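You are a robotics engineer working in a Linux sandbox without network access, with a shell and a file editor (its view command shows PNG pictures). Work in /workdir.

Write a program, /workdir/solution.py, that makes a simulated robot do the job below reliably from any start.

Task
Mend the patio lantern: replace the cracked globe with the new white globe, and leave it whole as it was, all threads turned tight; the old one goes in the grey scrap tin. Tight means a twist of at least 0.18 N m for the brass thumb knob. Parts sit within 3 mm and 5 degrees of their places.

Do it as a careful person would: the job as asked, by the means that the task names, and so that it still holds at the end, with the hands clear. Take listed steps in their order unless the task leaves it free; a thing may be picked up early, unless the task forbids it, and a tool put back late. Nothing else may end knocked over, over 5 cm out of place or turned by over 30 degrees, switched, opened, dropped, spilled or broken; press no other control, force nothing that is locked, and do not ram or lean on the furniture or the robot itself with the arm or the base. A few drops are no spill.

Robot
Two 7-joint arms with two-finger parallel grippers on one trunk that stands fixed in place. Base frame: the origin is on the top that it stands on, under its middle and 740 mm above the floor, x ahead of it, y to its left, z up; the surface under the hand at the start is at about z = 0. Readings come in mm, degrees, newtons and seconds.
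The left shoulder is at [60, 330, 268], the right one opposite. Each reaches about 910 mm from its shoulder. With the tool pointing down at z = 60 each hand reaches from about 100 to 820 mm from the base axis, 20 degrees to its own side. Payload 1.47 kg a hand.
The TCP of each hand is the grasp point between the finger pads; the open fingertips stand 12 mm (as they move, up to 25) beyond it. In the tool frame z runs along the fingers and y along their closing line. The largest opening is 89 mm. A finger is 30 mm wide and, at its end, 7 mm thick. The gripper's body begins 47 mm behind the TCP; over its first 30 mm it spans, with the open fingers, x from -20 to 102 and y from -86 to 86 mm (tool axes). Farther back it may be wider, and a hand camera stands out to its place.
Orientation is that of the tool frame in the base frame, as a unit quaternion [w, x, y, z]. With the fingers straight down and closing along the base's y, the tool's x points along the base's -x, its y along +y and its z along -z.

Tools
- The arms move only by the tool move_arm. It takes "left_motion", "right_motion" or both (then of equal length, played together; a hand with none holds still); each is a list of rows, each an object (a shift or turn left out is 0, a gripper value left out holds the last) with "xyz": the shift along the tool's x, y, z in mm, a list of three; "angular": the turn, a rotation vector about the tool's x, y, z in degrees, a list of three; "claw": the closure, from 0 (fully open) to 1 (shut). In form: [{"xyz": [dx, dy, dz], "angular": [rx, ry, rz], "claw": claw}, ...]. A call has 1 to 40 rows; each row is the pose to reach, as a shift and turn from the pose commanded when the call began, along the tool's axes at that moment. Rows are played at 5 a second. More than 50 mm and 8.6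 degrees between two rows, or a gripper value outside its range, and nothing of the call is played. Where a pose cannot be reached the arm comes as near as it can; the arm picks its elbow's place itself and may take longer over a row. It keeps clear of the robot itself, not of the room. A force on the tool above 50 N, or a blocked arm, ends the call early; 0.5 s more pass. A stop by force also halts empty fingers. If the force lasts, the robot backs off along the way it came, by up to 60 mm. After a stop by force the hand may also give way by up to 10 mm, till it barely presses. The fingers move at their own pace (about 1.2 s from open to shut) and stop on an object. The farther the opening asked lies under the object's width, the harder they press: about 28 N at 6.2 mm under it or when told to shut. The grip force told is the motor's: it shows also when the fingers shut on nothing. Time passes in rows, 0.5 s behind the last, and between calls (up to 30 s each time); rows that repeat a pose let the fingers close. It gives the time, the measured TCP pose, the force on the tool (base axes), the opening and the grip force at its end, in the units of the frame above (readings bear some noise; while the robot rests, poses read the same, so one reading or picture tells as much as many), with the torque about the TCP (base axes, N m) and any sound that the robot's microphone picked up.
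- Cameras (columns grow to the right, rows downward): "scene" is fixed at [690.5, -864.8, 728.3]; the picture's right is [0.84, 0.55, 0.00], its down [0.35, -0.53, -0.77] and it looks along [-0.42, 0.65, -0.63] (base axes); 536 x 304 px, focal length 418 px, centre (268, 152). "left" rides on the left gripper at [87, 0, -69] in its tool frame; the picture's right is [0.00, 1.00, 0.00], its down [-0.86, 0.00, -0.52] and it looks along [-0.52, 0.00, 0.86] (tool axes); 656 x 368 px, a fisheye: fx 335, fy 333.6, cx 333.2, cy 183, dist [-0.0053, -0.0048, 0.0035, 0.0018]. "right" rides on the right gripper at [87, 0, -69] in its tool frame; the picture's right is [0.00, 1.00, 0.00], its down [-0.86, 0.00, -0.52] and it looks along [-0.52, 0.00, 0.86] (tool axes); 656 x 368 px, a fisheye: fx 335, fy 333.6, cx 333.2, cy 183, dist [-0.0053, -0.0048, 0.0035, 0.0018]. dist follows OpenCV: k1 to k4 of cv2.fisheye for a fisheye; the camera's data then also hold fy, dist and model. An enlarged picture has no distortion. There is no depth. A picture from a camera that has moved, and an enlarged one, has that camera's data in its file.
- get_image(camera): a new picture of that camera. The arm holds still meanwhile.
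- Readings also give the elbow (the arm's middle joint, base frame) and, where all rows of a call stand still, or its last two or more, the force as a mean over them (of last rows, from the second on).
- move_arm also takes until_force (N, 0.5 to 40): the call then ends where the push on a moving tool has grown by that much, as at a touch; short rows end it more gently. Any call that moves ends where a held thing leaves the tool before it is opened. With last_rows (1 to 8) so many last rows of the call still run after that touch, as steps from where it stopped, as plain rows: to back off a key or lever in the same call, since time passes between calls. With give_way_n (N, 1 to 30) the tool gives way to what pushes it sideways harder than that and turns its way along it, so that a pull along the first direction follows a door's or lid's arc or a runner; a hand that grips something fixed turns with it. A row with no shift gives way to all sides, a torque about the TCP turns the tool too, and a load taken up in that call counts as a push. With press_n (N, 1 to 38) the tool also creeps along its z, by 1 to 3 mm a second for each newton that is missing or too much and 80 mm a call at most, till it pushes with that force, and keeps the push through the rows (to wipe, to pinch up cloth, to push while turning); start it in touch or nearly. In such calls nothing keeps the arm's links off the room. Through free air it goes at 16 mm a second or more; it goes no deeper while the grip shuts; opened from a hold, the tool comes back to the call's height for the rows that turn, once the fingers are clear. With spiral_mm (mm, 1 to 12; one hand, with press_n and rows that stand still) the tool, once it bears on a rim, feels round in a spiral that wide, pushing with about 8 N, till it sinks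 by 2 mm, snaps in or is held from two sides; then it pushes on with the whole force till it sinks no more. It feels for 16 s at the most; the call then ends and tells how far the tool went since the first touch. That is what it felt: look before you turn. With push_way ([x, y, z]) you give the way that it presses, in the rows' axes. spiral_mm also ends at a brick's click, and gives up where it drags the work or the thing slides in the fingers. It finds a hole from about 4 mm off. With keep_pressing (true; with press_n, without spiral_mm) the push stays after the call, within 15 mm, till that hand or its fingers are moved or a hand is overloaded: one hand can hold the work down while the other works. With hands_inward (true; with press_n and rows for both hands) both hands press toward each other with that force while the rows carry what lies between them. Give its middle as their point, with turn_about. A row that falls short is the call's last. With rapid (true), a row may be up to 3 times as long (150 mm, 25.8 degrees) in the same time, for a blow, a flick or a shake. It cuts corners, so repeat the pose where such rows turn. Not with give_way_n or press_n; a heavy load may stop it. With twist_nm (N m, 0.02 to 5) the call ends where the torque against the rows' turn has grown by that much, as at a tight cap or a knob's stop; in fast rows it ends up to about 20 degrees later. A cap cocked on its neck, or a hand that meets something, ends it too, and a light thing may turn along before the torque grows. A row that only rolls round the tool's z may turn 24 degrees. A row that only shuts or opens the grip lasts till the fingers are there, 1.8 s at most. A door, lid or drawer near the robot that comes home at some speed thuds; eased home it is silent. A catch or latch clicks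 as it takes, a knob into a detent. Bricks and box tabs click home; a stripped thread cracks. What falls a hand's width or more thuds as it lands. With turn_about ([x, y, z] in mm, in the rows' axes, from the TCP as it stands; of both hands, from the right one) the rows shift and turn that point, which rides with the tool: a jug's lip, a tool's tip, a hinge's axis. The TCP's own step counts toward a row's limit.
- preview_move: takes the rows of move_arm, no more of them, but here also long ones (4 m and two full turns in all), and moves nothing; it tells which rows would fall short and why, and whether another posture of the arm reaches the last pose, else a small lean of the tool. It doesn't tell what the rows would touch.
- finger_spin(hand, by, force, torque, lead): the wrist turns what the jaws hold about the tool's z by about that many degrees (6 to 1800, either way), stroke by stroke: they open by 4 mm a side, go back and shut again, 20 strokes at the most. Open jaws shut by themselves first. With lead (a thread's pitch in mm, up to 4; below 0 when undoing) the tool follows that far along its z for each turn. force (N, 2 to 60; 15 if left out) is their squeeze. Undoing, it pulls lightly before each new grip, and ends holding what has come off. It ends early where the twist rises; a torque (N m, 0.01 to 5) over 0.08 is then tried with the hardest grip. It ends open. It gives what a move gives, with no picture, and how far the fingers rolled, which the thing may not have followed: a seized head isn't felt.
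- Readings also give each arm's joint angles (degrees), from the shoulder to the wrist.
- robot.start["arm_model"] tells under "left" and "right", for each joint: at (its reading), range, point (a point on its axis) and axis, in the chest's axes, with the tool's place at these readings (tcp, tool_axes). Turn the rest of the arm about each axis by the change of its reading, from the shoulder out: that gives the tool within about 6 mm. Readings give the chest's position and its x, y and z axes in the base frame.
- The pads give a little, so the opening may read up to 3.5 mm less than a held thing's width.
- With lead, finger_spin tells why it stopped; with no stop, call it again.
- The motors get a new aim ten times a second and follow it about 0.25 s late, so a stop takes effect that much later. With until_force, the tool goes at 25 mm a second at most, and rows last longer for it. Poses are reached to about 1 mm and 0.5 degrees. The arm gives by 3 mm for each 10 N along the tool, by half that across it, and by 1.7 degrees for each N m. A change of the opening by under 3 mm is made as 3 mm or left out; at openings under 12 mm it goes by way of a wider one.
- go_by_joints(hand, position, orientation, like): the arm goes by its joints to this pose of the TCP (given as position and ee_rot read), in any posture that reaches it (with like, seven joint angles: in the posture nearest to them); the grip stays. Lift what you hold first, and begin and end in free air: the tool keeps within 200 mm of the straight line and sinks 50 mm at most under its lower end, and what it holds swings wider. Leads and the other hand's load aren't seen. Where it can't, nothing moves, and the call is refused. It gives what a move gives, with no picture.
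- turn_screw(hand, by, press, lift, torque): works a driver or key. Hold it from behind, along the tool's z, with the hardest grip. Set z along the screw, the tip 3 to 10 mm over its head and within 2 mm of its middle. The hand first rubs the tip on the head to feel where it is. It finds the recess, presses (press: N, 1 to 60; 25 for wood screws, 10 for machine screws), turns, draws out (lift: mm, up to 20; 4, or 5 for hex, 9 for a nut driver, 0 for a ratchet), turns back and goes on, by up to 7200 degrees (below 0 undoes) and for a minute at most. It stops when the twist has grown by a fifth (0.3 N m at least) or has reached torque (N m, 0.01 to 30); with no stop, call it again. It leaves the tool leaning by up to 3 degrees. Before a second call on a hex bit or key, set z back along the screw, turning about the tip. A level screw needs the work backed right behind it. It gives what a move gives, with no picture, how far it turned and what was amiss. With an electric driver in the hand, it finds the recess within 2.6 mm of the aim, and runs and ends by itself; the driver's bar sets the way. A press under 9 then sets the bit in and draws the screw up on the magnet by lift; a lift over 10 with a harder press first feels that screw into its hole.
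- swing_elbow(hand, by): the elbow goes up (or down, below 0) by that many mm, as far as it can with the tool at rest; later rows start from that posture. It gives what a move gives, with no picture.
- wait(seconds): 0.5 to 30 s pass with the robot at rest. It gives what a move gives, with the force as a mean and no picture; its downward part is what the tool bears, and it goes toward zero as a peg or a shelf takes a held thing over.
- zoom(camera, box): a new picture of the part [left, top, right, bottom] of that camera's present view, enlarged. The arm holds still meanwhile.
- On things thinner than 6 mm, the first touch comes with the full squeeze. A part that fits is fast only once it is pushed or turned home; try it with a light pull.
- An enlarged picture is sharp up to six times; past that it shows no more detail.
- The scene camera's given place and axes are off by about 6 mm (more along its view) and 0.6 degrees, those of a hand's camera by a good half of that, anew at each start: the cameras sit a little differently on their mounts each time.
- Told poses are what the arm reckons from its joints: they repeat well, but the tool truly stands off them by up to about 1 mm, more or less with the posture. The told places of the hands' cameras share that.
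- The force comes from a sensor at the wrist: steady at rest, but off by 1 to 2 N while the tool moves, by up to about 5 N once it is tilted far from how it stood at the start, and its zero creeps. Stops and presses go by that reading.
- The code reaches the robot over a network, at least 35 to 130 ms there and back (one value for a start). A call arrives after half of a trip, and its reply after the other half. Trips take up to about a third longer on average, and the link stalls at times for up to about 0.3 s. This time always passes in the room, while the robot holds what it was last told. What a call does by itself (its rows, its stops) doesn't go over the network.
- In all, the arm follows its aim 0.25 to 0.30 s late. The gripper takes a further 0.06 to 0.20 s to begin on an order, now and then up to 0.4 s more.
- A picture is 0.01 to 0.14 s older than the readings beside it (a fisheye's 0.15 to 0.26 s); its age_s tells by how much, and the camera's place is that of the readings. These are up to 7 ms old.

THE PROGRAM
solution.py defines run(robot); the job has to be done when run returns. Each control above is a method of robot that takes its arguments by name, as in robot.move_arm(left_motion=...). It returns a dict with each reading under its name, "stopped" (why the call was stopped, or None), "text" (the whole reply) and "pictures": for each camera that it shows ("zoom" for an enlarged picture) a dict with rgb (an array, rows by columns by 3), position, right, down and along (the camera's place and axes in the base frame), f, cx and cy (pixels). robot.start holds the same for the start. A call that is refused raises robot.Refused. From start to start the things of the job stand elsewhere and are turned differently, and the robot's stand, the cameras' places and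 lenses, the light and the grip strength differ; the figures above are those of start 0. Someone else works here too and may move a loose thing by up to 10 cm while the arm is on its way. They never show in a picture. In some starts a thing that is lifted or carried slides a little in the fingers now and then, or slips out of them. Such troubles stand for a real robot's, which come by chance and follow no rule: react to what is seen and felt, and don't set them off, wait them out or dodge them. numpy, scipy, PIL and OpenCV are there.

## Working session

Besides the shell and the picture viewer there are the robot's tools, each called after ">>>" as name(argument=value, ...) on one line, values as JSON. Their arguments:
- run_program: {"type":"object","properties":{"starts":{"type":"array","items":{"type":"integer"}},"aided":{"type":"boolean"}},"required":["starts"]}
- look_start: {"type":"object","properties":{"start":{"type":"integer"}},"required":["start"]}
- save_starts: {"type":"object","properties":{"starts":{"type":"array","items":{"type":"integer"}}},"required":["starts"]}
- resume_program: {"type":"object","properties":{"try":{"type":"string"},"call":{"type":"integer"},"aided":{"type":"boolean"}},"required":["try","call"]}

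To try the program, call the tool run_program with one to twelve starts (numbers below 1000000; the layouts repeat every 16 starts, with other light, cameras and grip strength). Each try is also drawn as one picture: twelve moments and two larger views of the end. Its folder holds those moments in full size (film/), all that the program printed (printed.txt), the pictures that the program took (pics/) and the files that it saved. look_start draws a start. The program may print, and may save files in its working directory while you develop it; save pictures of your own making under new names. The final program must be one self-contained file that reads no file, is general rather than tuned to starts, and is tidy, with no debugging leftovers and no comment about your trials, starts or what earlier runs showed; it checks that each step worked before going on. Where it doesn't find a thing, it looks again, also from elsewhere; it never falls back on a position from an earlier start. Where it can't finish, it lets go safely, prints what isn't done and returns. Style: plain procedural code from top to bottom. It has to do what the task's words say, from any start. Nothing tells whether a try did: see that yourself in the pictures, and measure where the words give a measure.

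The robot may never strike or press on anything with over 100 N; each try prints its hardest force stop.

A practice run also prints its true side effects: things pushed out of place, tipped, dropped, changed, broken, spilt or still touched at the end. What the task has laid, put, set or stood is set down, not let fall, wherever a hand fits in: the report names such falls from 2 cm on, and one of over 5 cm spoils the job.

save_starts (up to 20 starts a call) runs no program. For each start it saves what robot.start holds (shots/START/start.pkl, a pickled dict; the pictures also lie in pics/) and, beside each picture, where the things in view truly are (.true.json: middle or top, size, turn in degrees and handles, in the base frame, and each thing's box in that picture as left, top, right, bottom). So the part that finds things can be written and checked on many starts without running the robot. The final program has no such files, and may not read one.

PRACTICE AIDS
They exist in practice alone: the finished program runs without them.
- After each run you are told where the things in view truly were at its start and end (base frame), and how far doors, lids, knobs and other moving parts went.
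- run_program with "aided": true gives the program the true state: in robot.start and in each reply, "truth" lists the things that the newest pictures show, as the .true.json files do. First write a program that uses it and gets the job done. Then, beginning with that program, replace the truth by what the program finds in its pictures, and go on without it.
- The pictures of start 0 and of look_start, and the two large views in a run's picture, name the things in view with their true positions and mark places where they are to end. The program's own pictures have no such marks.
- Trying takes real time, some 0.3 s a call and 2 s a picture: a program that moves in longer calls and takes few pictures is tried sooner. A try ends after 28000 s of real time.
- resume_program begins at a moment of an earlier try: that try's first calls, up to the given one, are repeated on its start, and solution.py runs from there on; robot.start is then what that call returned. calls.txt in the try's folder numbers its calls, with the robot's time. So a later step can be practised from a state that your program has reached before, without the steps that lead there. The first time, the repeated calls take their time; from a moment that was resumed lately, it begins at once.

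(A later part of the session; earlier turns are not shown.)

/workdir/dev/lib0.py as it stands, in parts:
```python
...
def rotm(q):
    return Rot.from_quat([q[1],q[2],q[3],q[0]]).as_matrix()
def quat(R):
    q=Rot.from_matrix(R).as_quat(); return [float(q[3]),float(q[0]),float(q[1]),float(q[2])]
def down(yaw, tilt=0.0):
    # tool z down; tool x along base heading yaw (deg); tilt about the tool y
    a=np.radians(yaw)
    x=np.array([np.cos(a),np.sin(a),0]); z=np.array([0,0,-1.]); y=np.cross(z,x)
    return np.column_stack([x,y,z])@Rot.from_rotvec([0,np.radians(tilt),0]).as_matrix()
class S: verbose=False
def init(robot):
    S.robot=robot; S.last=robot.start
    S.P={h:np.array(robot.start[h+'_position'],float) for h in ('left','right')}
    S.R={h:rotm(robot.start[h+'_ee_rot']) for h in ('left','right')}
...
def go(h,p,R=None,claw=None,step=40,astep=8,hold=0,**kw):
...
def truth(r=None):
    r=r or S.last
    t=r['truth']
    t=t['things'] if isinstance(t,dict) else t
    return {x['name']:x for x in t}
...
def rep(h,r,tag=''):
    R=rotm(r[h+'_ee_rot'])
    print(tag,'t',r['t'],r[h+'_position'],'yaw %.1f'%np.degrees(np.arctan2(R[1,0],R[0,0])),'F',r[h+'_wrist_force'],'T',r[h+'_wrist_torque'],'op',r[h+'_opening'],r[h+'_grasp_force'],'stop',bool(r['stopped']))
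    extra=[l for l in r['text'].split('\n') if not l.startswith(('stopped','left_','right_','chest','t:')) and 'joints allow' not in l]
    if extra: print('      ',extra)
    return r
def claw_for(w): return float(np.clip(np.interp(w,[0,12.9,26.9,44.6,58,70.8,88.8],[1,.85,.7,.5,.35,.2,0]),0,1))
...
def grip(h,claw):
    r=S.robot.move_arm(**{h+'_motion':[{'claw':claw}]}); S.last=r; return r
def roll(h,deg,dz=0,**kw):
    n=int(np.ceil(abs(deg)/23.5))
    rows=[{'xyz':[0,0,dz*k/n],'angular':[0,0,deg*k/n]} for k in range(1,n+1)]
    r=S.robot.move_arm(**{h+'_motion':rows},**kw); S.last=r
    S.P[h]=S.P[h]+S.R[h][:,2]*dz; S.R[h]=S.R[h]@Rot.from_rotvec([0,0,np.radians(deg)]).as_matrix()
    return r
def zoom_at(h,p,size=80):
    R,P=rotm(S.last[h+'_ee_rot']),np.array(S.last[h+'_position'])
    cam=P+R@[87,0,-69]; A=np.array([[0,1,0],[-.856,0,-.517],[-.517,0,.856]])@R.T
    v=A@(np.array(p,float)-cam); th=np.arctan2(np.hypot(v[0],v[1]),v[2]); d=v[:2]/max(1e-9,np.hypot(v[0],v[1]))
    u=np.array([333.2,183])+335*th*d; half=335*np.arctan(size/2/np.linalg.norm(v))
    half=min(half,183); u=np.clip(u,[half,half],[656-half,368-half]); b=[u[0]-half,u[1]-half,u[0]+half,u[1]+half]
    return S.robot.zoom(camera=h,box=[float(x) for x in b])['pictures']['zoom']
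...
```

View /workdir/dev/m.png

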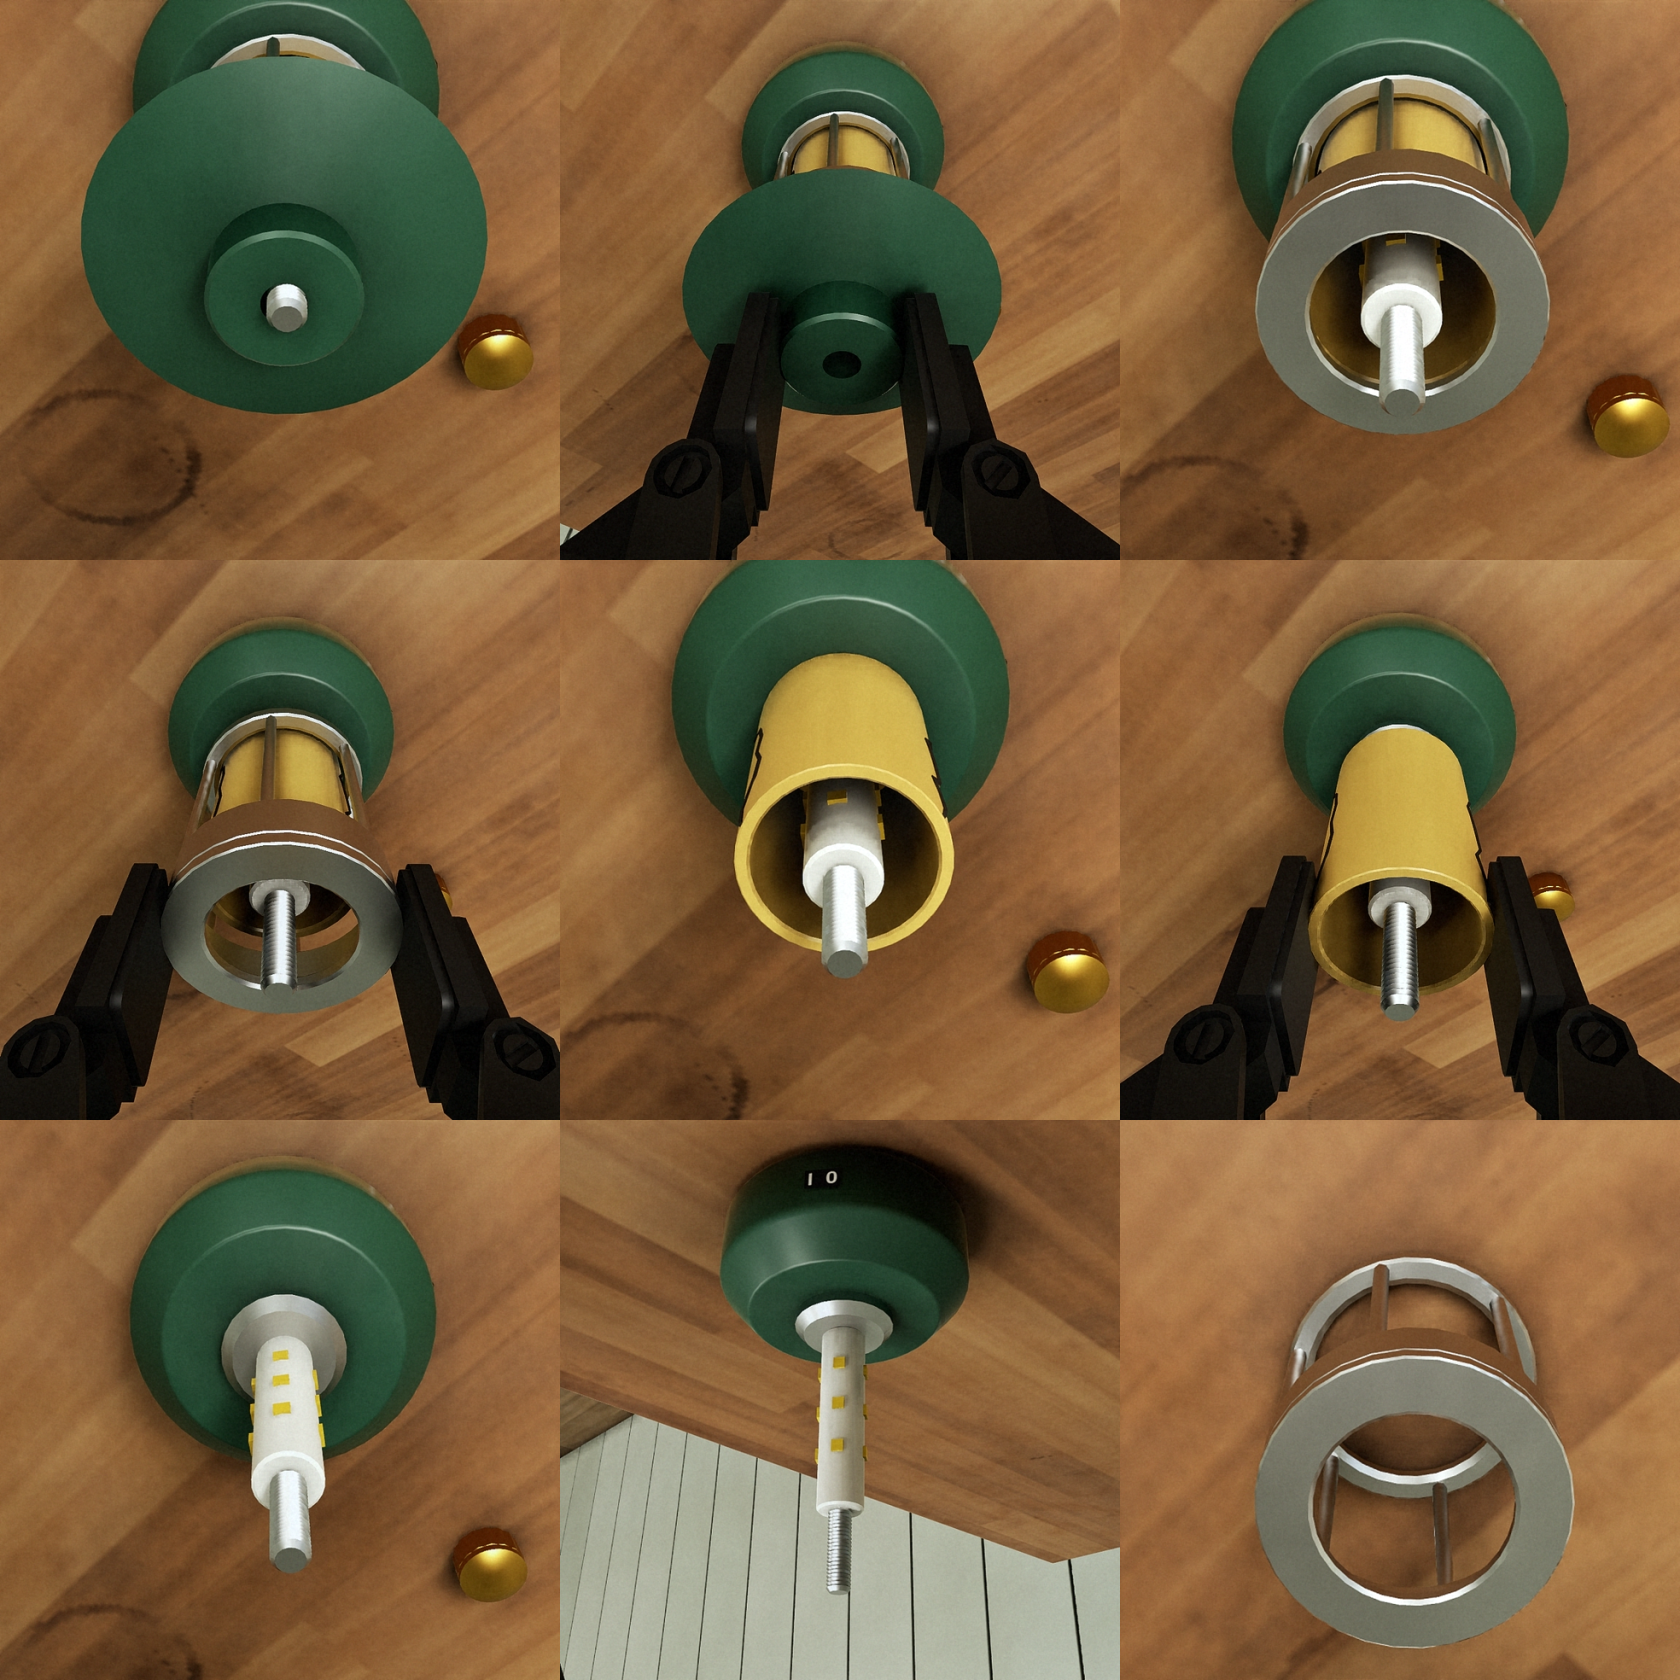

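>>> save_starts(starts=[16,17,18,28,29,31,100,1001,500002,999999])

```text
shots/16: start.pkl, pics/000_scene.true.json, pics/000_right.true.json, pics/000_left.true.json
shots/17: start.pkl, pics/000_scene.true.json, pics/000_right.true.json, pics/000_left.true.json
shots/18: start.pkl, pics/000_scene.true.json, pics/000_right.true.json, pics/000_left.true.json
shots/28: start.pkl, pics/000_scene.true.json, pics/000_right.true.json, pics/000_left.true.json
shots/29: start.pkl, pics/000_scene.true.json, pics/000_right.true.json, pics/000_left.true.json
shots/31: start.pkl, pics/000_scene.true.json, pics/000_right.true.json, pics/000_left.true.json
shots/100: start.pkl, pics/000_scene.true.json, pics/000_right.true.json, pics/000_left.true.json
shots/1001: start.pkl, pics/000_scene.true.json, pics/000_right.true.json, pics/000_left.true.json
shots/500002: start.pkl, pics/000_scene.true.json, pics/000_right.true.json, pics/000_left.true.json
shots/999999: start.pkl, pics/000_scene.true.json, pics/000_right.true.json, pics/000_left.true.json
```

```bash
cd /workdir; cat > dev/room.py <<'EOF'
import json,pickle,numpy as np,cv2
def T_of(i):
    return {t['name']:t for t in json.load(open(f'shots/{i}/pics/000_scene.true.json'))['things']}
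for i in [16,17,18,28,29,31,100,1001,500002,999999]:
    a,b=T_of(i),T_of(i%16)
    print(i,[(a[k]['centre'][:2],b[k]['centre'][:2]) for k in ['lantern base','new white globe']],a['lantern scrap']['top'],b['lantern scrap']['top'])
def project(p,X):
    v=(X-p['position'])@np.array([p['right'],p['down'],p['along']]).T
    if 'dist' in p:
        r=np.hypot(v[...,0],v[...,1])+1e-9; t=np.arctan2(r,v[...,2]); k=p['dist']
        d=t*(1+k[0]*t**2+k[1]*t**4+k[2]*t**6+k[3]*t**8)/r
        return np.stack([p['cx']+p['f']*d*v[...,0],p['cy']+p['fy']*d*v[...,1]],-1)
    return np.stack([p['cx']+p['f']*v[...,0]/v[...,2],p['cy']+p['f']*v[...,1]/v[...,2]],-1)
out=[]
for i,c,z in [(12,'scene',0),(0,'right',-740),(1,'right',-740),(3,'right',0)]:
    s=pickle.load(open(f'shots/{i}/start.pkl','rb')); t=T_of(i)['lantern scrap']; a=np.radians(t['yaw'])
    gx,gy=np.meshgrid(np.arange(-600,1400,4.),np.arange(800,-1200,-4.))
    X=np.stack([t['top'][0]+np.cos(a)*gx-np.sin(a)*gy,t['top'][1]+np.sin(a)*gx+np.cos(a)*gy,gx*0+z],-1)
    u=project(s['pictures'][c],X).astype(np.float32)
    im=cv2.remap(s['pictures'][c]['rgb'][:,:,::-1],u[...,0],u[...,1],1).copy()
    for x in range(-400,1400,200): cv2.line(im,((x+600)//4,0),((x+600)//4,500),(255,255,0),1); cv2.putText(im,str(x),((x+600)//4,10),0,.35,(0,0,255))
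    for y in range(-1000,800,200): cv2.line(im,(0,(800-y)//4),(500,(800-y)//4),(255,255,0),1); cv2.putText(im,str(y),(0,(800-y)//4),0,.35,(0,0,255))
    out.append(im)
cv2.imwrite('dev/m.png',np.hstack(out[:3]))
EOF
python3 dev/room.py
cat dev/lib0.py > solution.py; cat >> solution.py <<'EOF'
def pv(h,poses):
    p0,R0=S.P[h],S.R[h]
    rows=[{'xyz':(R0.T@(np.array(p,float)-p0)).tolist(),'angular':np.degrees(Rot.from_matrix(R0.T@R).as_rotvec()).tolist()} for p,R in poses]
    r=S.robot.preview_move(**{h+'_motion':rows})
    print('PV',h,{k:v for k,v in r.items() if k not in('truth','pictures')})
def run(robot):
    init(robot)
    pv('right',[([400,-330,400],down(90)),([400,-330,400],down(0))])
    pv('right',[([400,-330,400],down(-90)),([400,-330,400],down(0))])
    pv('right',[([400,-330,400],down(-90)),([300,-250,400],down(30)),([164,-194,260],down(50)),([164,-194,170],down(50))])
    pv('left',[([164,-194,300],down(180)),([164,-194,170],down(180))])
    pv('left',[([900,0,300],down(180))])
    for h,y in (('right',-330),('left',330)):
        try:
            r=robot.go_by_joints(hand=h,position=[380,y,420],orientation=quat(down(0)),like=[0,0,0,90,0,90,0]); print(r['text'])
        except robot.Refused as e: print('refused',e)
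EOF
```

```text
16 [([411.0, -463.0], [411.0, -463.0]), ([497.0, -229.0], [497.0, -229.0])] [226.0, 14.0, 4.0] [226.0, 14.0, 4.0]
17 [([686.0, -191.0], [686.0, -191.0]), ([798.0, 72.0], [798.0, 72.0])] [300.0, 20.0, 4.0] [300.0, 20.0, 4.0]
18 [([473.0, 282.0], [473.0, 282.0]), ([546.0, 124.0], [546.0, 124.0])] [800.0, -20.0, 4.0] [800.0, -20.0, 4.0]
28 [([283.0, -207.0], [283.0, -207.0]), ([39.0, 97.0], [39.0, 97.0])] [370.0, 350.0, 4.0] [370.0, 350.0, 4.0]
29 [([166.0, -141.0], [166.0, -141.0]), ([34.0, -210.0], [34.0, -210.0])] [370.0, 150.0, 4.0] [370.0, 150.0, 4.0]
31 [([737.0, -170.0], [737.0, -170.0]), ([615.0, -108.0], [615.0, -108.0])] [300.0, 20.0, 4.0] [300.0, 20.0, 4.0]
100 [([555.0, -119.0], [555.0, -119.0]), ([662.0, -231.0], [662.0, -231.0])] [200.0, 20.0, 4.0] [200.0, 20.0, 4.0]
1001 [([568.0, -304.0], [568.0, -305.0]), ([726.0, -52.0], [726.0, -52.0])] [300.0, 20.0, 4.0] [300.0, 20.0, 4.0]
500002 [([473.0, 282.0], [473.0, 282.0]), ([546.0, 124.0], [546.0, 124.0])] [800.0, -20.0, 4.0] [800.0, -20.0, 4.0]
999999 [([737.0, -170.0], [737.0, -170.0]), ([615.0, -108.0], [615.0, -108.0])] [300.0, 20.0, 4.0] [300.0, 20.0, 4.0]
```

>>> run_program(starts=[8])

```text
start 8: the program ran to its end; ended at 7 s after 7 calls; force stops 0; side effects: none; picture: runs/011_start8/film.png
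truly, at the start (base frame, mm): lantern base middle [164.0, -194.0, 74.0], turned -131.0 degrees; new white globe middle [345.0, -194.0, 35.0], turned 4.0 degrees; wire guard middle [164.0, -194.0, 82.0], turned -131.0 degrees; lantern hood middle [164.0, -194.0, 131.0], turned -131.0 degrees; brass thumb knob middle [164.0, -194.0, 151.0], turned -131.0 degrees; cracked globe middle [164.0, -194.0, 79.0], turned -131.0 degrees; lantern scrap top [370.0, 150.0, 4.0], turned -90.0 degrees; lantern leaflet middle [649.0, -43.0, 133.0], turned -85.0 degrees; grey scrap tin middle [370.0, 150.0, 15.0], turned -90.0 degrees
truly, at the end (base frame, mm): lantern base middle [164.0, -194.0, 74.0], turned -131.0 degrees; new white globe middle [345.0, -194.0, 35.0], turned 4.0 degrees; wire guard middle [164.0, -194.0, 82.0], turned -131.0 degrees; lantern hood middle [164.0, -194.0, 131.0], turned -131.0 degrees; brass thumb knob middle [164.0, -194.0, 151.0], turned -131.0 degrees; cracked globe middle [164.0, -194.0, 79.0], turned -131.0 degrees; lantern scrap top [370.0, 150.0, 4.0], turned -90.0 degrees; grey scrap tin middle [370.0, 150.0, 15.0], turned -90.0 degrees
ure of the arm reaches the last pose)', 'right hand would fall short': 'row 2, 3, 4 (row 2: the arm would meet the other arm; short by 45.0 mm and 84.0 degrees; another posture of the arm reaches the last pose)'}
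PV left {'stopped': None, 'text': 'left hand would fall short: row 1, 2 (row 1: the arm would meet the other arm; short by 24.0 mm and 0.0 degrees; no clear posture reaches the last pose from here; it does with the tool turned by [-30.0, 0.0, 0.0] degrees about the base axes)', 'left hand would fall short': 'row 1, 2 (row 1: the arm would meet the other arm; short by 24.0 mm and 0.0 degrees; no clear posture reaches the last pose from here; it does with the tool turned by [-30.0, 0.0, 0.0] degrees about the base axes)'}
PV left {'stopped': None, 'text': 'left hand would fall short: row 1 (row 1: the arm is stretched; short by 285.0 mm and 0.0 degrees; no clear posture reaches the last pose from here)', 'left hand would fall short': 'row 1 (row 1: the arm is stretched; short by 285.0 mm and 0.0 degrees; no clear posture reaches the last pose from here)'}
t: 4.0
left_position: [386.9, -60.3, 291.8]
left_ee_rot: [0.0, 0.0, 1.0, 0.0]
left_wrist_force: [0.0, 0.1, -0.1]
left_wrist_torque: [-0.01, 0.0, 0.0]
left_opening: 88.8
left_grasp_force: 0.1
left_joint angles: [46.3, 5.9, 3.9, 99.4, -0.4, 74.7, -129.7]
left_elbow: [114.1, 268.2, 554.1]
right_position: [379.9, -329.8, 419.8]
right_ee_rot: [0.002, 1.0, 0.001, -0.001]
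right_wrist_force: [-0.1, 0.0, 0.2]
right_wrist_torque: [0.0, 0.0, 0.0]
right_opening: 88.8
right_grasp_force: 0.1
right_joint angles: [-0.4, -27.3, 0.4, 111.0, -0.1, 96.4, -0.1]
right_elbow: [-28.0, -329.2, 552.1]
chest position: [0.1, 0.1, 268.2]
chest axes: [[1.0, 0.0, 0.0], [0.0, 1.0, 0.0], [0.0, 0.0, 1.0]]
head pan, tilt: [-6.1, 65.4]
t: 7.3
left_position: [379.7, 330.3, 420.0]
left_ee_rot: [0.002, 1.0, 0.0, 0.002]
left_wrist_force: [0.2, 0.0, -0.1]
left_wrist_torque: [0.0, 0.02, 0.0]
left_opening: 88.8
left_grasp_force: 0.1
left_joint angles: [0.1, -27.6, -0.2, 111.4, 0.1, 96.0, -0.1]
left_elbow: [-29.1, 330.0, 552.0]
right_position: [379.9, -330.0, 420.1]
right_ee_rot: [0.002, 1.0, -0.001, -0.001]
right_wrist_force: [0.0, 0.0, 0.0]
right_wrist_torque: [0.0, 0.0, 0.0]
right_opening: 88.8
right_grasp_force: 0.0
right_joint angles: [-0.4, -27.3, 0.4, 111.0, 0.0, 96.4, 0.0]
right_elbow: [-28.0, -329.2, 552.1]
chest position: [0.1, 0.1, 268.2]
chest axes: [[1.0, 0.0, 0.0], [0.0, 1.0, 0.0], [0.0, 0.0, 1.0]]
head pan, tilt: [-6.1, 65.4]
```

View /workdir/dev/m.png

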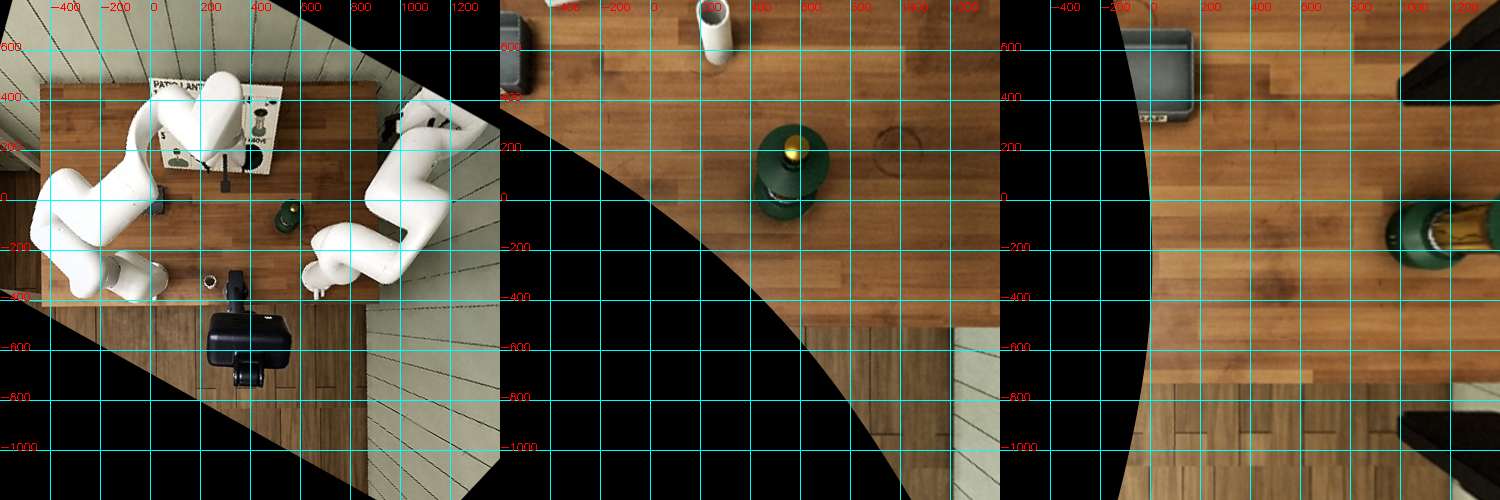

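```bash
cd /workdir; cat dev/lib0.py > solution.py; cat >> solution.py <<'EOF'
import sys
K={}
class Wrap:
    def __init__(s,robot): s.r=robot; s.start=robot.start
    def __getattr__(s,n):
        f=getattr(s.r,n)
        def g(**k):
            r=f(**k)
            new=truth(r) if r.get('truth') else {}
            K.update(new)
            if 'right_position' in r:
                S.log.append(dict(call=n,args=k,r={a:b for a,b in r.items() if a!='pictures'}))
                ex=[l[:150] for l in r['text'].split('\n') if not l.startswith(('left_','right_','chest','t:','head')) and 'joints allow' not in l and 'as was asked' not in l]
                if ex: print('   !!',r['t'],ex)
            return r
        return g
def shot(h,name,p,size):
    z=zoom_at(h,p,size); z=dict(z); z['truth']=dict(K); z['tcp']=S.last[h+'_position']; z['q']=S.last[h+'_ee_rot']; z['opening']=S.last[h+'_opening']
    pickle.dump(z,open('%02d_%s.pkl'%(S.n,name),'wb')); S.n+=1
def out(q): return down(np.degrees(np.arctan2(q[1]+330,q[0]-60)))
def rel(h,name):
    t=K[name]; return 'rel %s tilt %s op %s'%(np.round(np.array(t['centre'])-S.last[h+'_position'],1).tolist(),t['tilt'],S.last[h+'_opening'])
H={'brass thumb knob':(19,27,28.5),'lantern hood':(21,32,35),'wire guard':(75,58,82),'cracked globe':(70,44,76),'new white globe':(70,44,76)}
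def pick(h,name):
    hh,w,g=H[name]
    p=S.P[h]; go(h,[p[0],p[1],max(p[2],200)])
    for k in range(3):
        c=K[name]['centre']; foot=K[name]['foot_top_z'][0]
        go(h,[c[0],c[1],200],out(c),claw=claw_for(w+24),hold=1)
        go(h,[c[0],c[1],foot+g+45],hold=2)
        shot(h,'hover_'+name.split()[-1]+name[0],c,150)
        if np.linalg.norm(np.array(K[name]['centre'])-c)<2: break
        print('MOVED',name,c,K[name]['centre']); go(h,[c[0],c[1],200])
    go(h,[c[0],c[1],foot+g],step=10,hold=1,until_force=6)
    if np.linalg.norm(np.array(K[name]['centre'])-c)>3: print('MOVED LATE',name,c,K[name]['centre']); return pick(h,name)
    grip(h,1); print(S.last['t'],'picked',name,rel(h,name))
def carry(h,name,q,ztop):
    p=S.P[h]
    go(h,[p[0],p[1],p[2]+8],step=4); go(h,[p[0],p[1],ztop],step=12,hold=1); print(S.last['t'],'  lifted',rel(h,name))
    go(h,[q[0],q[1],ztop],out(q),step=20,hold=1); print(S.last['t'],'  carried',rel(h,name))
    if S.last[h+'_opening']<10: print('LOST',name,K[name]); raise StopIteration
def place(h,name,q,foot,clear,release=True):
    hh,w,g=H[name]
    carry(h,name,q,max(clear+g,S.P[h][2]+10))
    if q[2]=='post':
        b=np.array(K['lantern base']['centre'][:2]); 
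        entry={'brass thumb knob':148,'lantern hood':148,'wire guard':148,'new white globe':148}[name]
        go(h,[b[0],b[1],entry+g+6],hold=2,step=15)
        shot(h,'over_'+name.split()[-1]+name[0],S.P[h]+[0,0,-40],150)
        d=b-np.array(K[name]['centre'][:2]); q=S.P[h][:2]+d
        go(h,[q[0],q[1],S.P[h][2]],hold=1); print('  align',d)
    else: go(h,[q[0],q[1],foot+g+8],step=20)
    r=go(h,[q[0],q[1],foot+g-4],step=5 if foot>10 else 2,until_force=4); print(r['t'],'  set',name,'err',round(r[h+'_position'][2]-foot-g,1),r[h+'_wrist_force'],rel(h,name))
    if r[h+'_position'][2]-foot-g>2.5:
        r=S.robot.move_arm(right_motion=[{}]*3,press_n=8,spiral_mm=3); S.last=r; S.P[h]=np.array(r[h+'_position']); rep(h,r,'spiral')
        r=go(h,[S.P[h][0],S.P[h][1],foot+g-4],step=3,until_force=4); print('  set2 err',round(r[h+'_position'][2]-foot-g,1))
    if release:
        grip(h,claw_for(w+16)); p=S.P[h]; go(h,[p[0],p[1],max(p[2]+50,200)],hold=1); print('  left',K[name]['centre'],K[name]['tilt'])
def job(robot):
    h='right'; c=np.array(K['lantern base']['centre'])
    go(h,[c[0],c[1],300],down(-100),claw=claw_for(60),hold=1)
    for y,z in ((-100,215),(-20,250),(60,215)):
        go(h,[c[0],c[1],z],down(y),hold=2); shot(h,'calib',[c[0],c[1],100],200)
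    c=np.array(K['lantern base']['centre'])
    roll(h,135-S.last[h+'_joint angles'][6]); go(h,[c[0],c[1],170],claw=claw_for(45),step=10,hold=1); grip(h,1)
    robot.move_arm(right_motion=[{}]*4,press_n=20)
    r=robot.move_arm(right_motion=[{'angular':[0,0,-6*k]} for k in range(1,7)],press_n=20); rep(h,r,'loose')
    r=robot.move_arm(right_motion=[{}]*4,press_n=1); S.last=r; S.P[h]=np.array([c[0],c[1],170.]); S.R[h]=rotm(r[h+'_ee_rot']); S.R[h]=down(np.degrees(np.arctan2(S.R[h][1,0],S.R[h][0,0])))
    tot=36
    for k in range(9):
        a=S.last[h+'_joint angles'][6]+135; roll(h,-a,dz=-1.25*a/360); tot+=a
        if tot>1500:
            p=S.P[h].copy(); r=go(h,p+[0,0,2.5],hold=2,step=1); print('pull',round(tot),r[h+'_wrist_force'],K['brass thumb knob']['centre'])
            if r[h+'_wrist_force'][2]>-2.5: break
            go(h,p,step=1)
        grip(h,claw_for(37)); roll(h,135-S.last[h+'_joint angles'][6]); grip(h,1)
    print(K['lantern base'])
    go(h,S.P[h]+[0,0,15],step=4); roll(h,-S.last[h+'_joint angles'][6])
    place(h,'brass thumb knob',[530,-400,0],0,170)
    pick(h,'lantern hood'); place(h,'lantern hood',[290,-350,0],0,165)
    pick(h,'wire guard'); place(h,'wire guard',[380,-220,0],0,165)
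    pick(h,'cracked globe'); t=K['lantern scrap']['top']; place(h,'cracked globe',[t[0],t[1],0],4,165)
    for n,f in (('new white globe',44),('wire guard',44),('lantern hood',121)):
        pick(h,n); place(h,n,[c[0],c[1],'post'],f,165)
    n='brass thumb knob'
    pick(h,n); place(h,n,[c[0],c[1],'post'],146,165,release=False)
    for k in range(9):
        a=135-S.last[h+'_joint angles'][6]; m=int(np.ceil(a/20))
        r=robot.move_arm(right_motion=[{'angular':[0,0,a*i/m]} for i in range(1,m+1)],press_n=6,twist_nm=0.08); S.last=r; rep(h,r,'screw'); print('    ',K[n]['centre'],K[n]['yaw'],K[n]['tilt'],K['lantern base']['yaw'])
        if r['stopped']: break
        grip(h,claw_for(37)); roll(h,-135-S.last[h+'_joint angles'][6]); grip(h,1)
    for k in range(8):
        r=robot.move_arm(right_motion=[{}]*(3 if k==0 else 0)+[{'angular':[0,0,3]}],press_n=20); rep(h,r,'tight'); print('    ',K[n]['yaw'],K['lantern base']['yaw'])
        if r[h+'_wrist_torque'][2]>0.3: break
    grip(h,claw_for(45)); go(h,S.P[h]+[0,0,100],hold=2); shot(h,'end',[c[0],c[1],100],200)
def run(robot):
    sys.stdout=open('log.txt','w')
    S.log=[]; S.n=0
    robot=Wrap(robot); init(robot); K.update(truth(robot.start))
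    try: job(robot)
    except StopIteration: robot.wait(seconds=3); print(K)
    finally: pickle.dump(S.log,open('calls.pkl','wb')); sys.stdout.flush()
EOF
```

```text
(no output)
```

>>> run_program(starts=[0,16,32], aided=true)

```text
start 0: the program ran to its end; ended at 278 s after 146 calls; force stops 0; side effects: none; picture: runs/012_start0/film.png
truly, at the start (base frame, mm): lantern base middle [411.0, -463.0, 74.0], turned -177.0 degrees; new white globe middle [497.0, -229.0, 35.0], turned -18.0 degrees; wire guard middle [411.0, -463.0, 82.0], turned -177.0 degrees; lantern hood middle [411.0, -463.0, 131.0], turned -177.0 degrees; brass thumb knob middle [411.0, -463.0, 151.0], turned -177.0 degrees; cracked globe middle [411.0, -463.0, 79.0], turned -177.0 degrees; lantern scrap top [226.0, 14.0, 4.0], turned -45.0 degrees; lantern leaflet middle [583.0, -19.0, 133.0], turned -31.0 degrees; grey scrap tin middle [226.0, 14.0, 15.0], turned -45.0 degrees
truly, at the end (base frame, mm): lantern base middle [410.0, -464.0, 74.0], turned -78.0 degrees; new white globe middle [410.0, -464.0, 79.0], turned -51.0 degrees; wire guard middle [411.0, -465.0, 82.0], turned -78.0 degrees; lantern hood middle [411.0, -464.0, 131.0], turned -78.0 degrees; brass thumb knob middle [540.0, -401.0, 10.0], turned 109.0 degrees; cracked globe middle [225.0, 15.0, 39.0], turned 11.0 degrees; lantern scrap top [226.0, 14.0, 4.0], turned -45.0 degrees; lantern leaflet middle [583.0, -19.0, 133.0], turned -31.0 degrees; grey scrap tin middle [226.0, 14.0, 15.0], turned -45.0 degrees

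start 16: the program ran to its end; ended at 185 s after 101 calls; force stops 4, the hardest at 75 N; side effects: none; picture: runs/012_start16/film.png
truly, at the start (base frame, mm): lantern base middle [411.0, -463.0, 74.0], turned -177.0 degrees; new white globe middle [497.0, -229.0, 35.0], turned -18.0 degrees; wire guard middle [411.0, -463.0, 82.0], turned -177.0 degrees; lantern hood middle [411.0, -463.0, 131.0], turned -177.0 degrees; brass thumb knob middle [411.0, -463.0, 151.0], turned -177.0 degrees; cracked globe middle [411.0, -463.0, 79.0], turned -177.0 degrees; lantern scrap top [226.0, 14.0, 4.0], turned -45.0 degrees; lantern leaflet middle [583.0, -19.0, 133.0], turned -31.0 degrees; grey scrap tin middle [226.0, 14.0, 15.0], turned -45.0 degrees
truly, at the end (base frame, mm): lantern base middle [410.0, -463.0, 74.0], turned -178.0 degrees; new white globe middle [497.0, -229.0, 35.0], turned -18.0 degrees; wire guard middle [379.0, -219.0, 38.0], turned -138.0 degrees; lantern hood middle [290.0, -350.0, 11.0], turned -162.0 degrees; brass thumb knob middle [529.0, -400.0, 10.0], turned 104.0 degrees; cracked globe middle [273.0, -73.0, 35.0], turned -131.0 degrees; lantern scrap top [226.0, 14.0, 4.0], turned -45.0 degrees; lantern leaflet middle [583.0, -19.0, 133.0], turned -31.0 degrees; grey scrap tin middle [226.0, 14.0, 15.0], turned -45.0 degrees

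start 32: the program ran to its end; ended at 182 s after 99 calls; force stops 0; side effects: none; picture: runs/012_start32/film.png
truly, at the start (base frame, mm): lantern base middle [411.0, -463.0, 74.0], turned -177.0 degrees; new white globe middle [497.0, -229.0, 35.0], turned -18.0 degrees; wire guard middle [411.0, -463.0, 82.0], turned -177.0 degrees; lantern hood middle [411.0, -463.0, 131.0], turned -177.0 degrees; brass thumb knob middle [411.0, -463.0, 151.0], turned -177.0 degrees; cracked globe middle [411.0, -463.0, 79.0], turned -177.0 degrees; lantern scrap top [226.0, 14.0, 4.0], turned -45.0 degrees; grey scrap tin middle [226.0, 14.0, 15.0], turned -45.0 degrees; lantern leaflet middle [583.0, -19.0, 133.0], turned -31.0 degrees
truly, at the end (base frame, mm): lantern base middle [410.0, -462.0, 74.0], turned -99.0 degrees; new white globe middle [497.0, -229.0, 35.0], turned -18.0 degrees; wire guard middle [380.0, -220.0, 38.0], turned -59.0 degrees; lantern hood middle [290.0, -351.0, 11.0], turned -81.0 degrees; brass thumb knob middle [530.0, -400.0, 10.0], turned 116.0 degrees; cracked globe middle [302.0, -181.0, 35.0], turned -49.0 degrees; lantern scrap top [226.0, 14.0, 4.0], turned -45.0 degrees; grey scrap tin middle [226.0, 14.0, 15.0], turned -45.0 degrees; lantern leaflet middle [583.0, -19.0, 133.0], turned -31.0 degrees
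```

```bash
cd /workdir; d=$(ls -d runs/*/ | tail -3 | head -1); echo $d; cut -c1-190 $d/log.txt
```

```text
runs/012_start0/
loose t 20.0 [413.1, -465.9, 170.2] yaw -118.3 F [-5.8, -2.9, 19.8] T [-0.01, 0.13, -0.04] op 26.9 28.0 stop False
pull 1580 [-1.5, 0.3, -5.7] [411.0, -464.0, 157.0]
pull 1842 [-0.5, -0.3, -0.7] [411.0, -461.0, 160.0]
{'name': 'lantern base', 'centre': [410.0, -464.0, 74.0], 'size': [96.0, 96.0, 148.0], 'yaw': -78.0, 'tilt': 0, 'foot_top_z': [0.0, 148.0]}
86.8   lifted rel [1.6, -0.3, -17.7] tilt 1 op 26.9
88.9   carried rel [2.0, 0.2, -21.8] tilt 1 op 26.5
92.9   set brass thumb knob err 2.6 [0.0, -0.1, 0.3] rel [2.7, 0.5, -21.1] tilt 0 op 26.5
   !! 110.0 ['the right tool went since the first touch: [2.4, -2.9, -0.8]']
spiral t 110.0 [533.5, -402.6, 30.1] yaw -9.4 F [0.8, 1.5, 6.1] T [0.14, -0.09, -0.01] op 26.5 27.6 stop False
       ['the right tool went since the first touch: [2.4, -2.9, -0.8]']
  set2 err 1.6
  left [536.0, -402.0, 10.0] 0
121.8 picked lantern hood rel [0.3, -0.4, -24.8] tilt 0 op 32.0
124.2   lifted rel [0.8, 0.5, -24.8] tilt 0 op 32.0
126.8   carried rel [0.7, 0.0, -24.3] tilt 0 op 32.0
130.8   set lantern hood err -0.1 [-0.2, -0.2, -0.4] rel [1.2, -0.6, -23.9] tilt 0 op 32.0
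  left [291.0, -350.0, 11.0] 0
142.2 picked wire guard rel [0.2, 0.2, -44.0] tilt 0 op 58.0
146.0   lifted rel [0.4, -0.2, -44.6] tilt 0 op 58.0
149.4   carried rel [-0.1, 0.5, -44.2] tilt 0 op 58.0
153.7   set wire guard err -0.2 [-0.4, -0.1, 0.3] rel [0.2, 0.9, -43.8] tilt 0 op 58.0
  left [381.0, -220.0, 38.0] 0
165.1 picked cracked globe rel [-0.7, 0.8, -40.3] tilt 0 op 44.4
168.9   lifted rel [-0.1, 0.8, -40.4] tilt 0 op 44.4
174.9   carried rel [-0.4, -0.4, -40.4] tilt 1 op 43.9
179.0   set cracked globe err -0.2 [0.0, -0.2, 0.4] rel [-0.7, 0.1, -40.8] tilt 1 op 43.9
  left [225.0, 15.0, 39.0] 0
191.7 picked new white globe rel [-0.7, 0.2, -41.6] tilt 0 op 44.4
196.3   lifted rel [-0.5, 0.4, -41.5] tilt 0 op 44.4
199.7   carried rel [0.0, 0.0, -41.5] tilt 0 op 44.4
  align [-1.  0.]
207.4   set new white globe err 0.6 [-0.4, 0.3, 0.6] rel [-0.8, 0.4, -41.6] tilt 0 op 44.4
  left [410.0, -464.0, 79.0] 0
218.9 picked wire guard rel [1.1, 0.8, -42.9] tilt 0 op 58.0
223.5   lifted rel [0.8, 0.3, -43.1] tilt 0 op 58.0
226.9   carried rel [0.8, -0.5, -43.1] tilt 0 op 58.0
  align [ 0. -1.]
234.7   set wire guard err -1.2 [-0.4, 0.2, 0.6] rel [1.1, -0.1, -42.8] tilt 0 op 58.0
  left [411.0, -465.0, 82.0] 0
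245.3 picked lantern hood rel [0.7, 0.5, -24.3] tilt 0 op 32.0
249.8   lifted rel [0.4, 0.2, -24.4] tilt 0 op 32.0
252.4   carried rel [0.7, 0.0, -24.5] tilt 0 op 32.0
  align [0. 0.]
257.1   set lantern hood err -0.5 [-0.6, -0.1, 0.5] rel [0.7, 0.1, -24.5] tilt 0 op 32.0
  left [411.0, -464.0, 131.0] 0
267.9 picked brass thumb knob rel [0.8, 0.2, -18.6] tilt 0 op 26.5
   !! 271.9 ['heard: thud', 'stopped in row 13 (right hand): the held thing left the tool; the commanded pose is now the measured one']
271.9   lifted rel [5.3, 0.0, -167.6] tilt 0 op 0.0
274.0   carried rel [129.7, 61.7, -182.7] tilt 0 op 0.0
LOST brass thumb knob {'name': 'brass thumb knob', 'centre': [540.0, -401.0, 10.0], 'size': [27.0, 27.0, 19.0], 'yaw': 109.0, 'tilt': 0, 'foot_top_z': [0.0, 19.0]}
{'lantern base': {'name': 'lantern base', 'centre': [410.0, -464.0, 74.0], 'size': [96.0, 96.0, 148.0], 'yaw': -78.0, 'tilt': 0, 'foot_top_z': [0.0, 148.0]}, 'new white globe': {'name': 'new
```

```bash
cd /workdir; for s in 16 32; do echo == $s; cut -c1-170 runs/012_start$s/log.txt | grep -v "^{"; done
```

```text
== 16
loose t 20.0 [411.6, -464.0, 169.6] yaw -117.7 F [-7.4, -0.4, 18.1] T [-0.01, 0.13, -0.03] op 26.4 28.1 stop False
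pull 1576 [0.6, -0.7, -5.4] [410.0, -463.0, 157.0]
pull 1838 [-0.1, 0.0, -0.5] [410.0, -463.0, 159.0]
84.6   lifted rel [-0.6, 0.2, -18.3] tilt 0 op 26.8
86.8   carried rel [-0.5, 0.5, -18.5] tilt 0 op 26.8
91.1   set brass thumb knob err -0.8 [-0.4, -0.2, 0.3] rel [-0.8, -0.2, -17.7] tilt 0 op 26.8
  left [529.0, -400.0, 10.0] 0
101.9 picked lantern hood rel [0.5, -0.6, -25.8] tilt 0 op 32.0
104.3   lifted rel [0.0, 0.1, -25.6] tilt 0 op 32.0
106.9   carried rel [0.8, 0.1, -26.1] tilt 0 op 31.6
110.8   set lantern hood err 0.9 [-0.3, 0.1, 0.8] rel [0.1, -0.1, -24.9] tilt 0 op 31.6
  left [290.0, -350.0, 11.0] 0
122.3 picked wire guard rel [0.2, -0.5, -43.6] tilt 0 op 57.6
126.1   lifted rel [0.0, -0.5, -43.7] tilt 0 op 57.6
129.5   carried rel [0.2, -0.1, -43.7] tilt 0 op 57.6
133.7   set wire guard err -0.5 [-0.2, 0.0, 0.7] rel [0.3, 0.6, -43.5] tilt 0 op 57.6
  left [379.0, -219.0, 38.0] 0
145.3 picked cracked globe rel [0.7, -0.5, -40.6] tilt 0 op 44.0
149.1   lifted rel [0.6, -0.5, -40.3] tilt 0 op 44.0
   !! 153.6 ['stops so far: 1, the hardest at 61 N', 'stopped in row 20 (left hand): the force on the tool passed its limit at 61 N (the readings are from after the stop)
153.6   carried rel [-2.6, 4.4, -40.0] tilt 8 op 44.0
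   !! 155.4 ['right hand out of reach, approached as far as the arm can: row 6 (row 6: the arm would meet the other arm; short by 6.0 mm and 0.0 degrees)', 'stops so far:
go right [226.  14.  88.] -> [265.6, -81.4, 168.2] F [7.1, -38.6, 9.0] T [3.66, -0.23, -4.13] op 44.0 26.9 stop None
   !! 157.3 ['stops so far: 1, the hardest at 61 N']
157.3   set cracked globe err 78.2 [-0.3, -5.0, -2.0] rel [-1.2, 9.7, -39.2] tilt 14 op 44.0
   !! 166.7 ['the right tool went since the first touch: [5.0, 3.4, -71.7]', 'stops so far: 1, the hardest at 61 N']
spiral t 166.7 [271.4, -76.2, 79.5] yaw 23.3 F [-0.1, 0.0, 0.0] T [-0.01, -0.01, 0.0] op 44.0 27.5 stop False
       ['the right tool went since the first touch: [5.0, 3.4, -71.7]', 'stops so far: 1, the hardest at 61 N']
   !! 167.7 ['stops so far: 1, the hardest at 61 N']
  set2 err -2.6
   !! 168.9 ['stops so far: 1, the hardest at 61 N']
   !! 170.5 ['stops so far: 1, the hardest at 61 N']
  left [273.0, -73.0, 35.0] 0
   !! 171.3 ['stops so far: 1, the hardest at 61 N']
   !! 172.4 ['stops so far: 2, the hardest at 62 N', 'stopped in row 3 (left hand): the force on the tool passed its limit at 62 N (the readings are from after the stop) 
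   !! 173.7 ['stops so far: 3, the hardest at 75 N', 'stopped in row 4 (left hand): the force on the tool passed its limit at 75 N (the readings are from after the stop) 
   !! 174.9 ['stops so far: 3, the hardest at 75 N']
   !! 176.7 ['stops so far: 3, the hardest at 75 N']
176.7 picked new white globe rel [157.9, -130.2, -150.1] tilt 0 op 0.0
   !! 177.9 ['stops so far: 3, the hardest at 75 N']
   !! 179.7 ['stops so far: 3, the hardest at 75 N']
179.7   lifted rel [163.4, -121.2, -185.8] tilt 0 op 0.0
   !! 181.0 ['stops so far: 4, the hardest at 75 N', 'stopped in row 4 (left hand): the force on the tool passed its limit at 63 N (the readings are from after the stop) 
181.0   carried rel [158.3, -100.7, -196.6] tilt 0 op 0.0
LOST new white globe {'name': 'new white globe', 'centre': [497.0, -229.0, 35.0], 'size': [44.0, 44.0, 70.0], 'yaw': -18.0, 'tilt': 0, 'foot_top_z': [0.0, 70.0]}
   !! 184.5 ['stops so far: 4, the hardest at 75 N']
== 32
loose t 20.3 [411.7, -463.0, 169.9] yaw -119.4 F [-7.9, 2.1, 20.9] T [0.07, 0.3, -0.04] op 26.9 27.8 stop False
pull 1576 [0.3, 1.6, -4.6] [412.0, -465.0, 157.0]
pull 1838 [0.5, 0.3, -0.6] [412.0, -463.0, 160.0]
86.9   lifted rel [-0.6, -0.2, -18.1] tilt 0 op 26.9
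89.3   carried rel [0.0, 0.6, -17.9] tilt 0 op 26.9
93.6   set brass thumb knob err -0.7 [0.2, 0.3, 0.5] rel [0.0, -0.3, -17.8] tilt 0 op 26.9
  left [530.0, -400.0, 10.0] 0
104.6 picked lantern hood rel [0.5, 0.0, -24.9] tilt 0 op 31.2
107.0   lifted rel [1.1, 0.0, -24.8] tilt 0 op 31.2
109.6   carried rel [0.6, -0.3, -24.8] tilt 0 op 31.2
113.6   set lantern hood err 0.4 [0.5, 0.2, 0.3] rel [0.4, -0.2, -24.4] tilt 0 op 31.2
  left [290.0, -351.0, 11.0] 0
125.3 picked wire guard rel [0.3, 0.2, -44.0] tilt 0 op 56.9
129.2   lifted rel [0.2, 0.1, -44.4] tilt 0 op 56.9
132.6   carried rel [0.2, 0.4, -43.8] tilt 1 op 56.9
136.8   set wire guard err -0.2 [0.2, -0.3, 0.8] rel [-0.2, 0.6, -43.8] tilt 0 op 56.9
  left [380.0, -220.0, 38.0] 0
148.7 picked cracked globe rel [0.3, -0.5, -41.2] tilt 0 op 43.3
152.5   lifted rel [0.1, -0.7, -41.4] tilt 0 op 43.3
   !! 156.3 ['right hand out of reach, approached as far as the arm can: row 16 (row 16: the arm would meet the other arm; short by 13.0 mm and 2.0 degrees)']
go right [226.  14. 241.] -> [301.9, -181.3, 241.3] F [0.1, 0.1, -0.1] T [0.0, 0.0, -0.01] op 43.3 26.9 stop None
156.3   carried rel [0.1, 0.3, -41.3] tilt 0 op 43.3
160.3   set cracked globe err -3.6 [0.2, 0.2, 0.0] rel [0.4, 0.7, -41.4] tilt 0 op 43.3
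  left [302.0, -181.0, 35.0] 0
172.5 picked new white globe rel [111.9, 306.4, -61.6] tilt 0 op 0.0
176.7   lifted rel [111.1, 305.9, -206.2] tilt 0 op 0.0
178.3   carried rel [85.3, 232.3, -204.9] tilt 0 op 0.0
LOST new white globe {'name': 'new white globe', 'centre': [497.0, -229.0, 35.0], 'size': [44.0, 44.0, 70.0], 'yaw': -18.0, 'tilt': 0, 'foot_top_z': [0.0, 70.0]}
```

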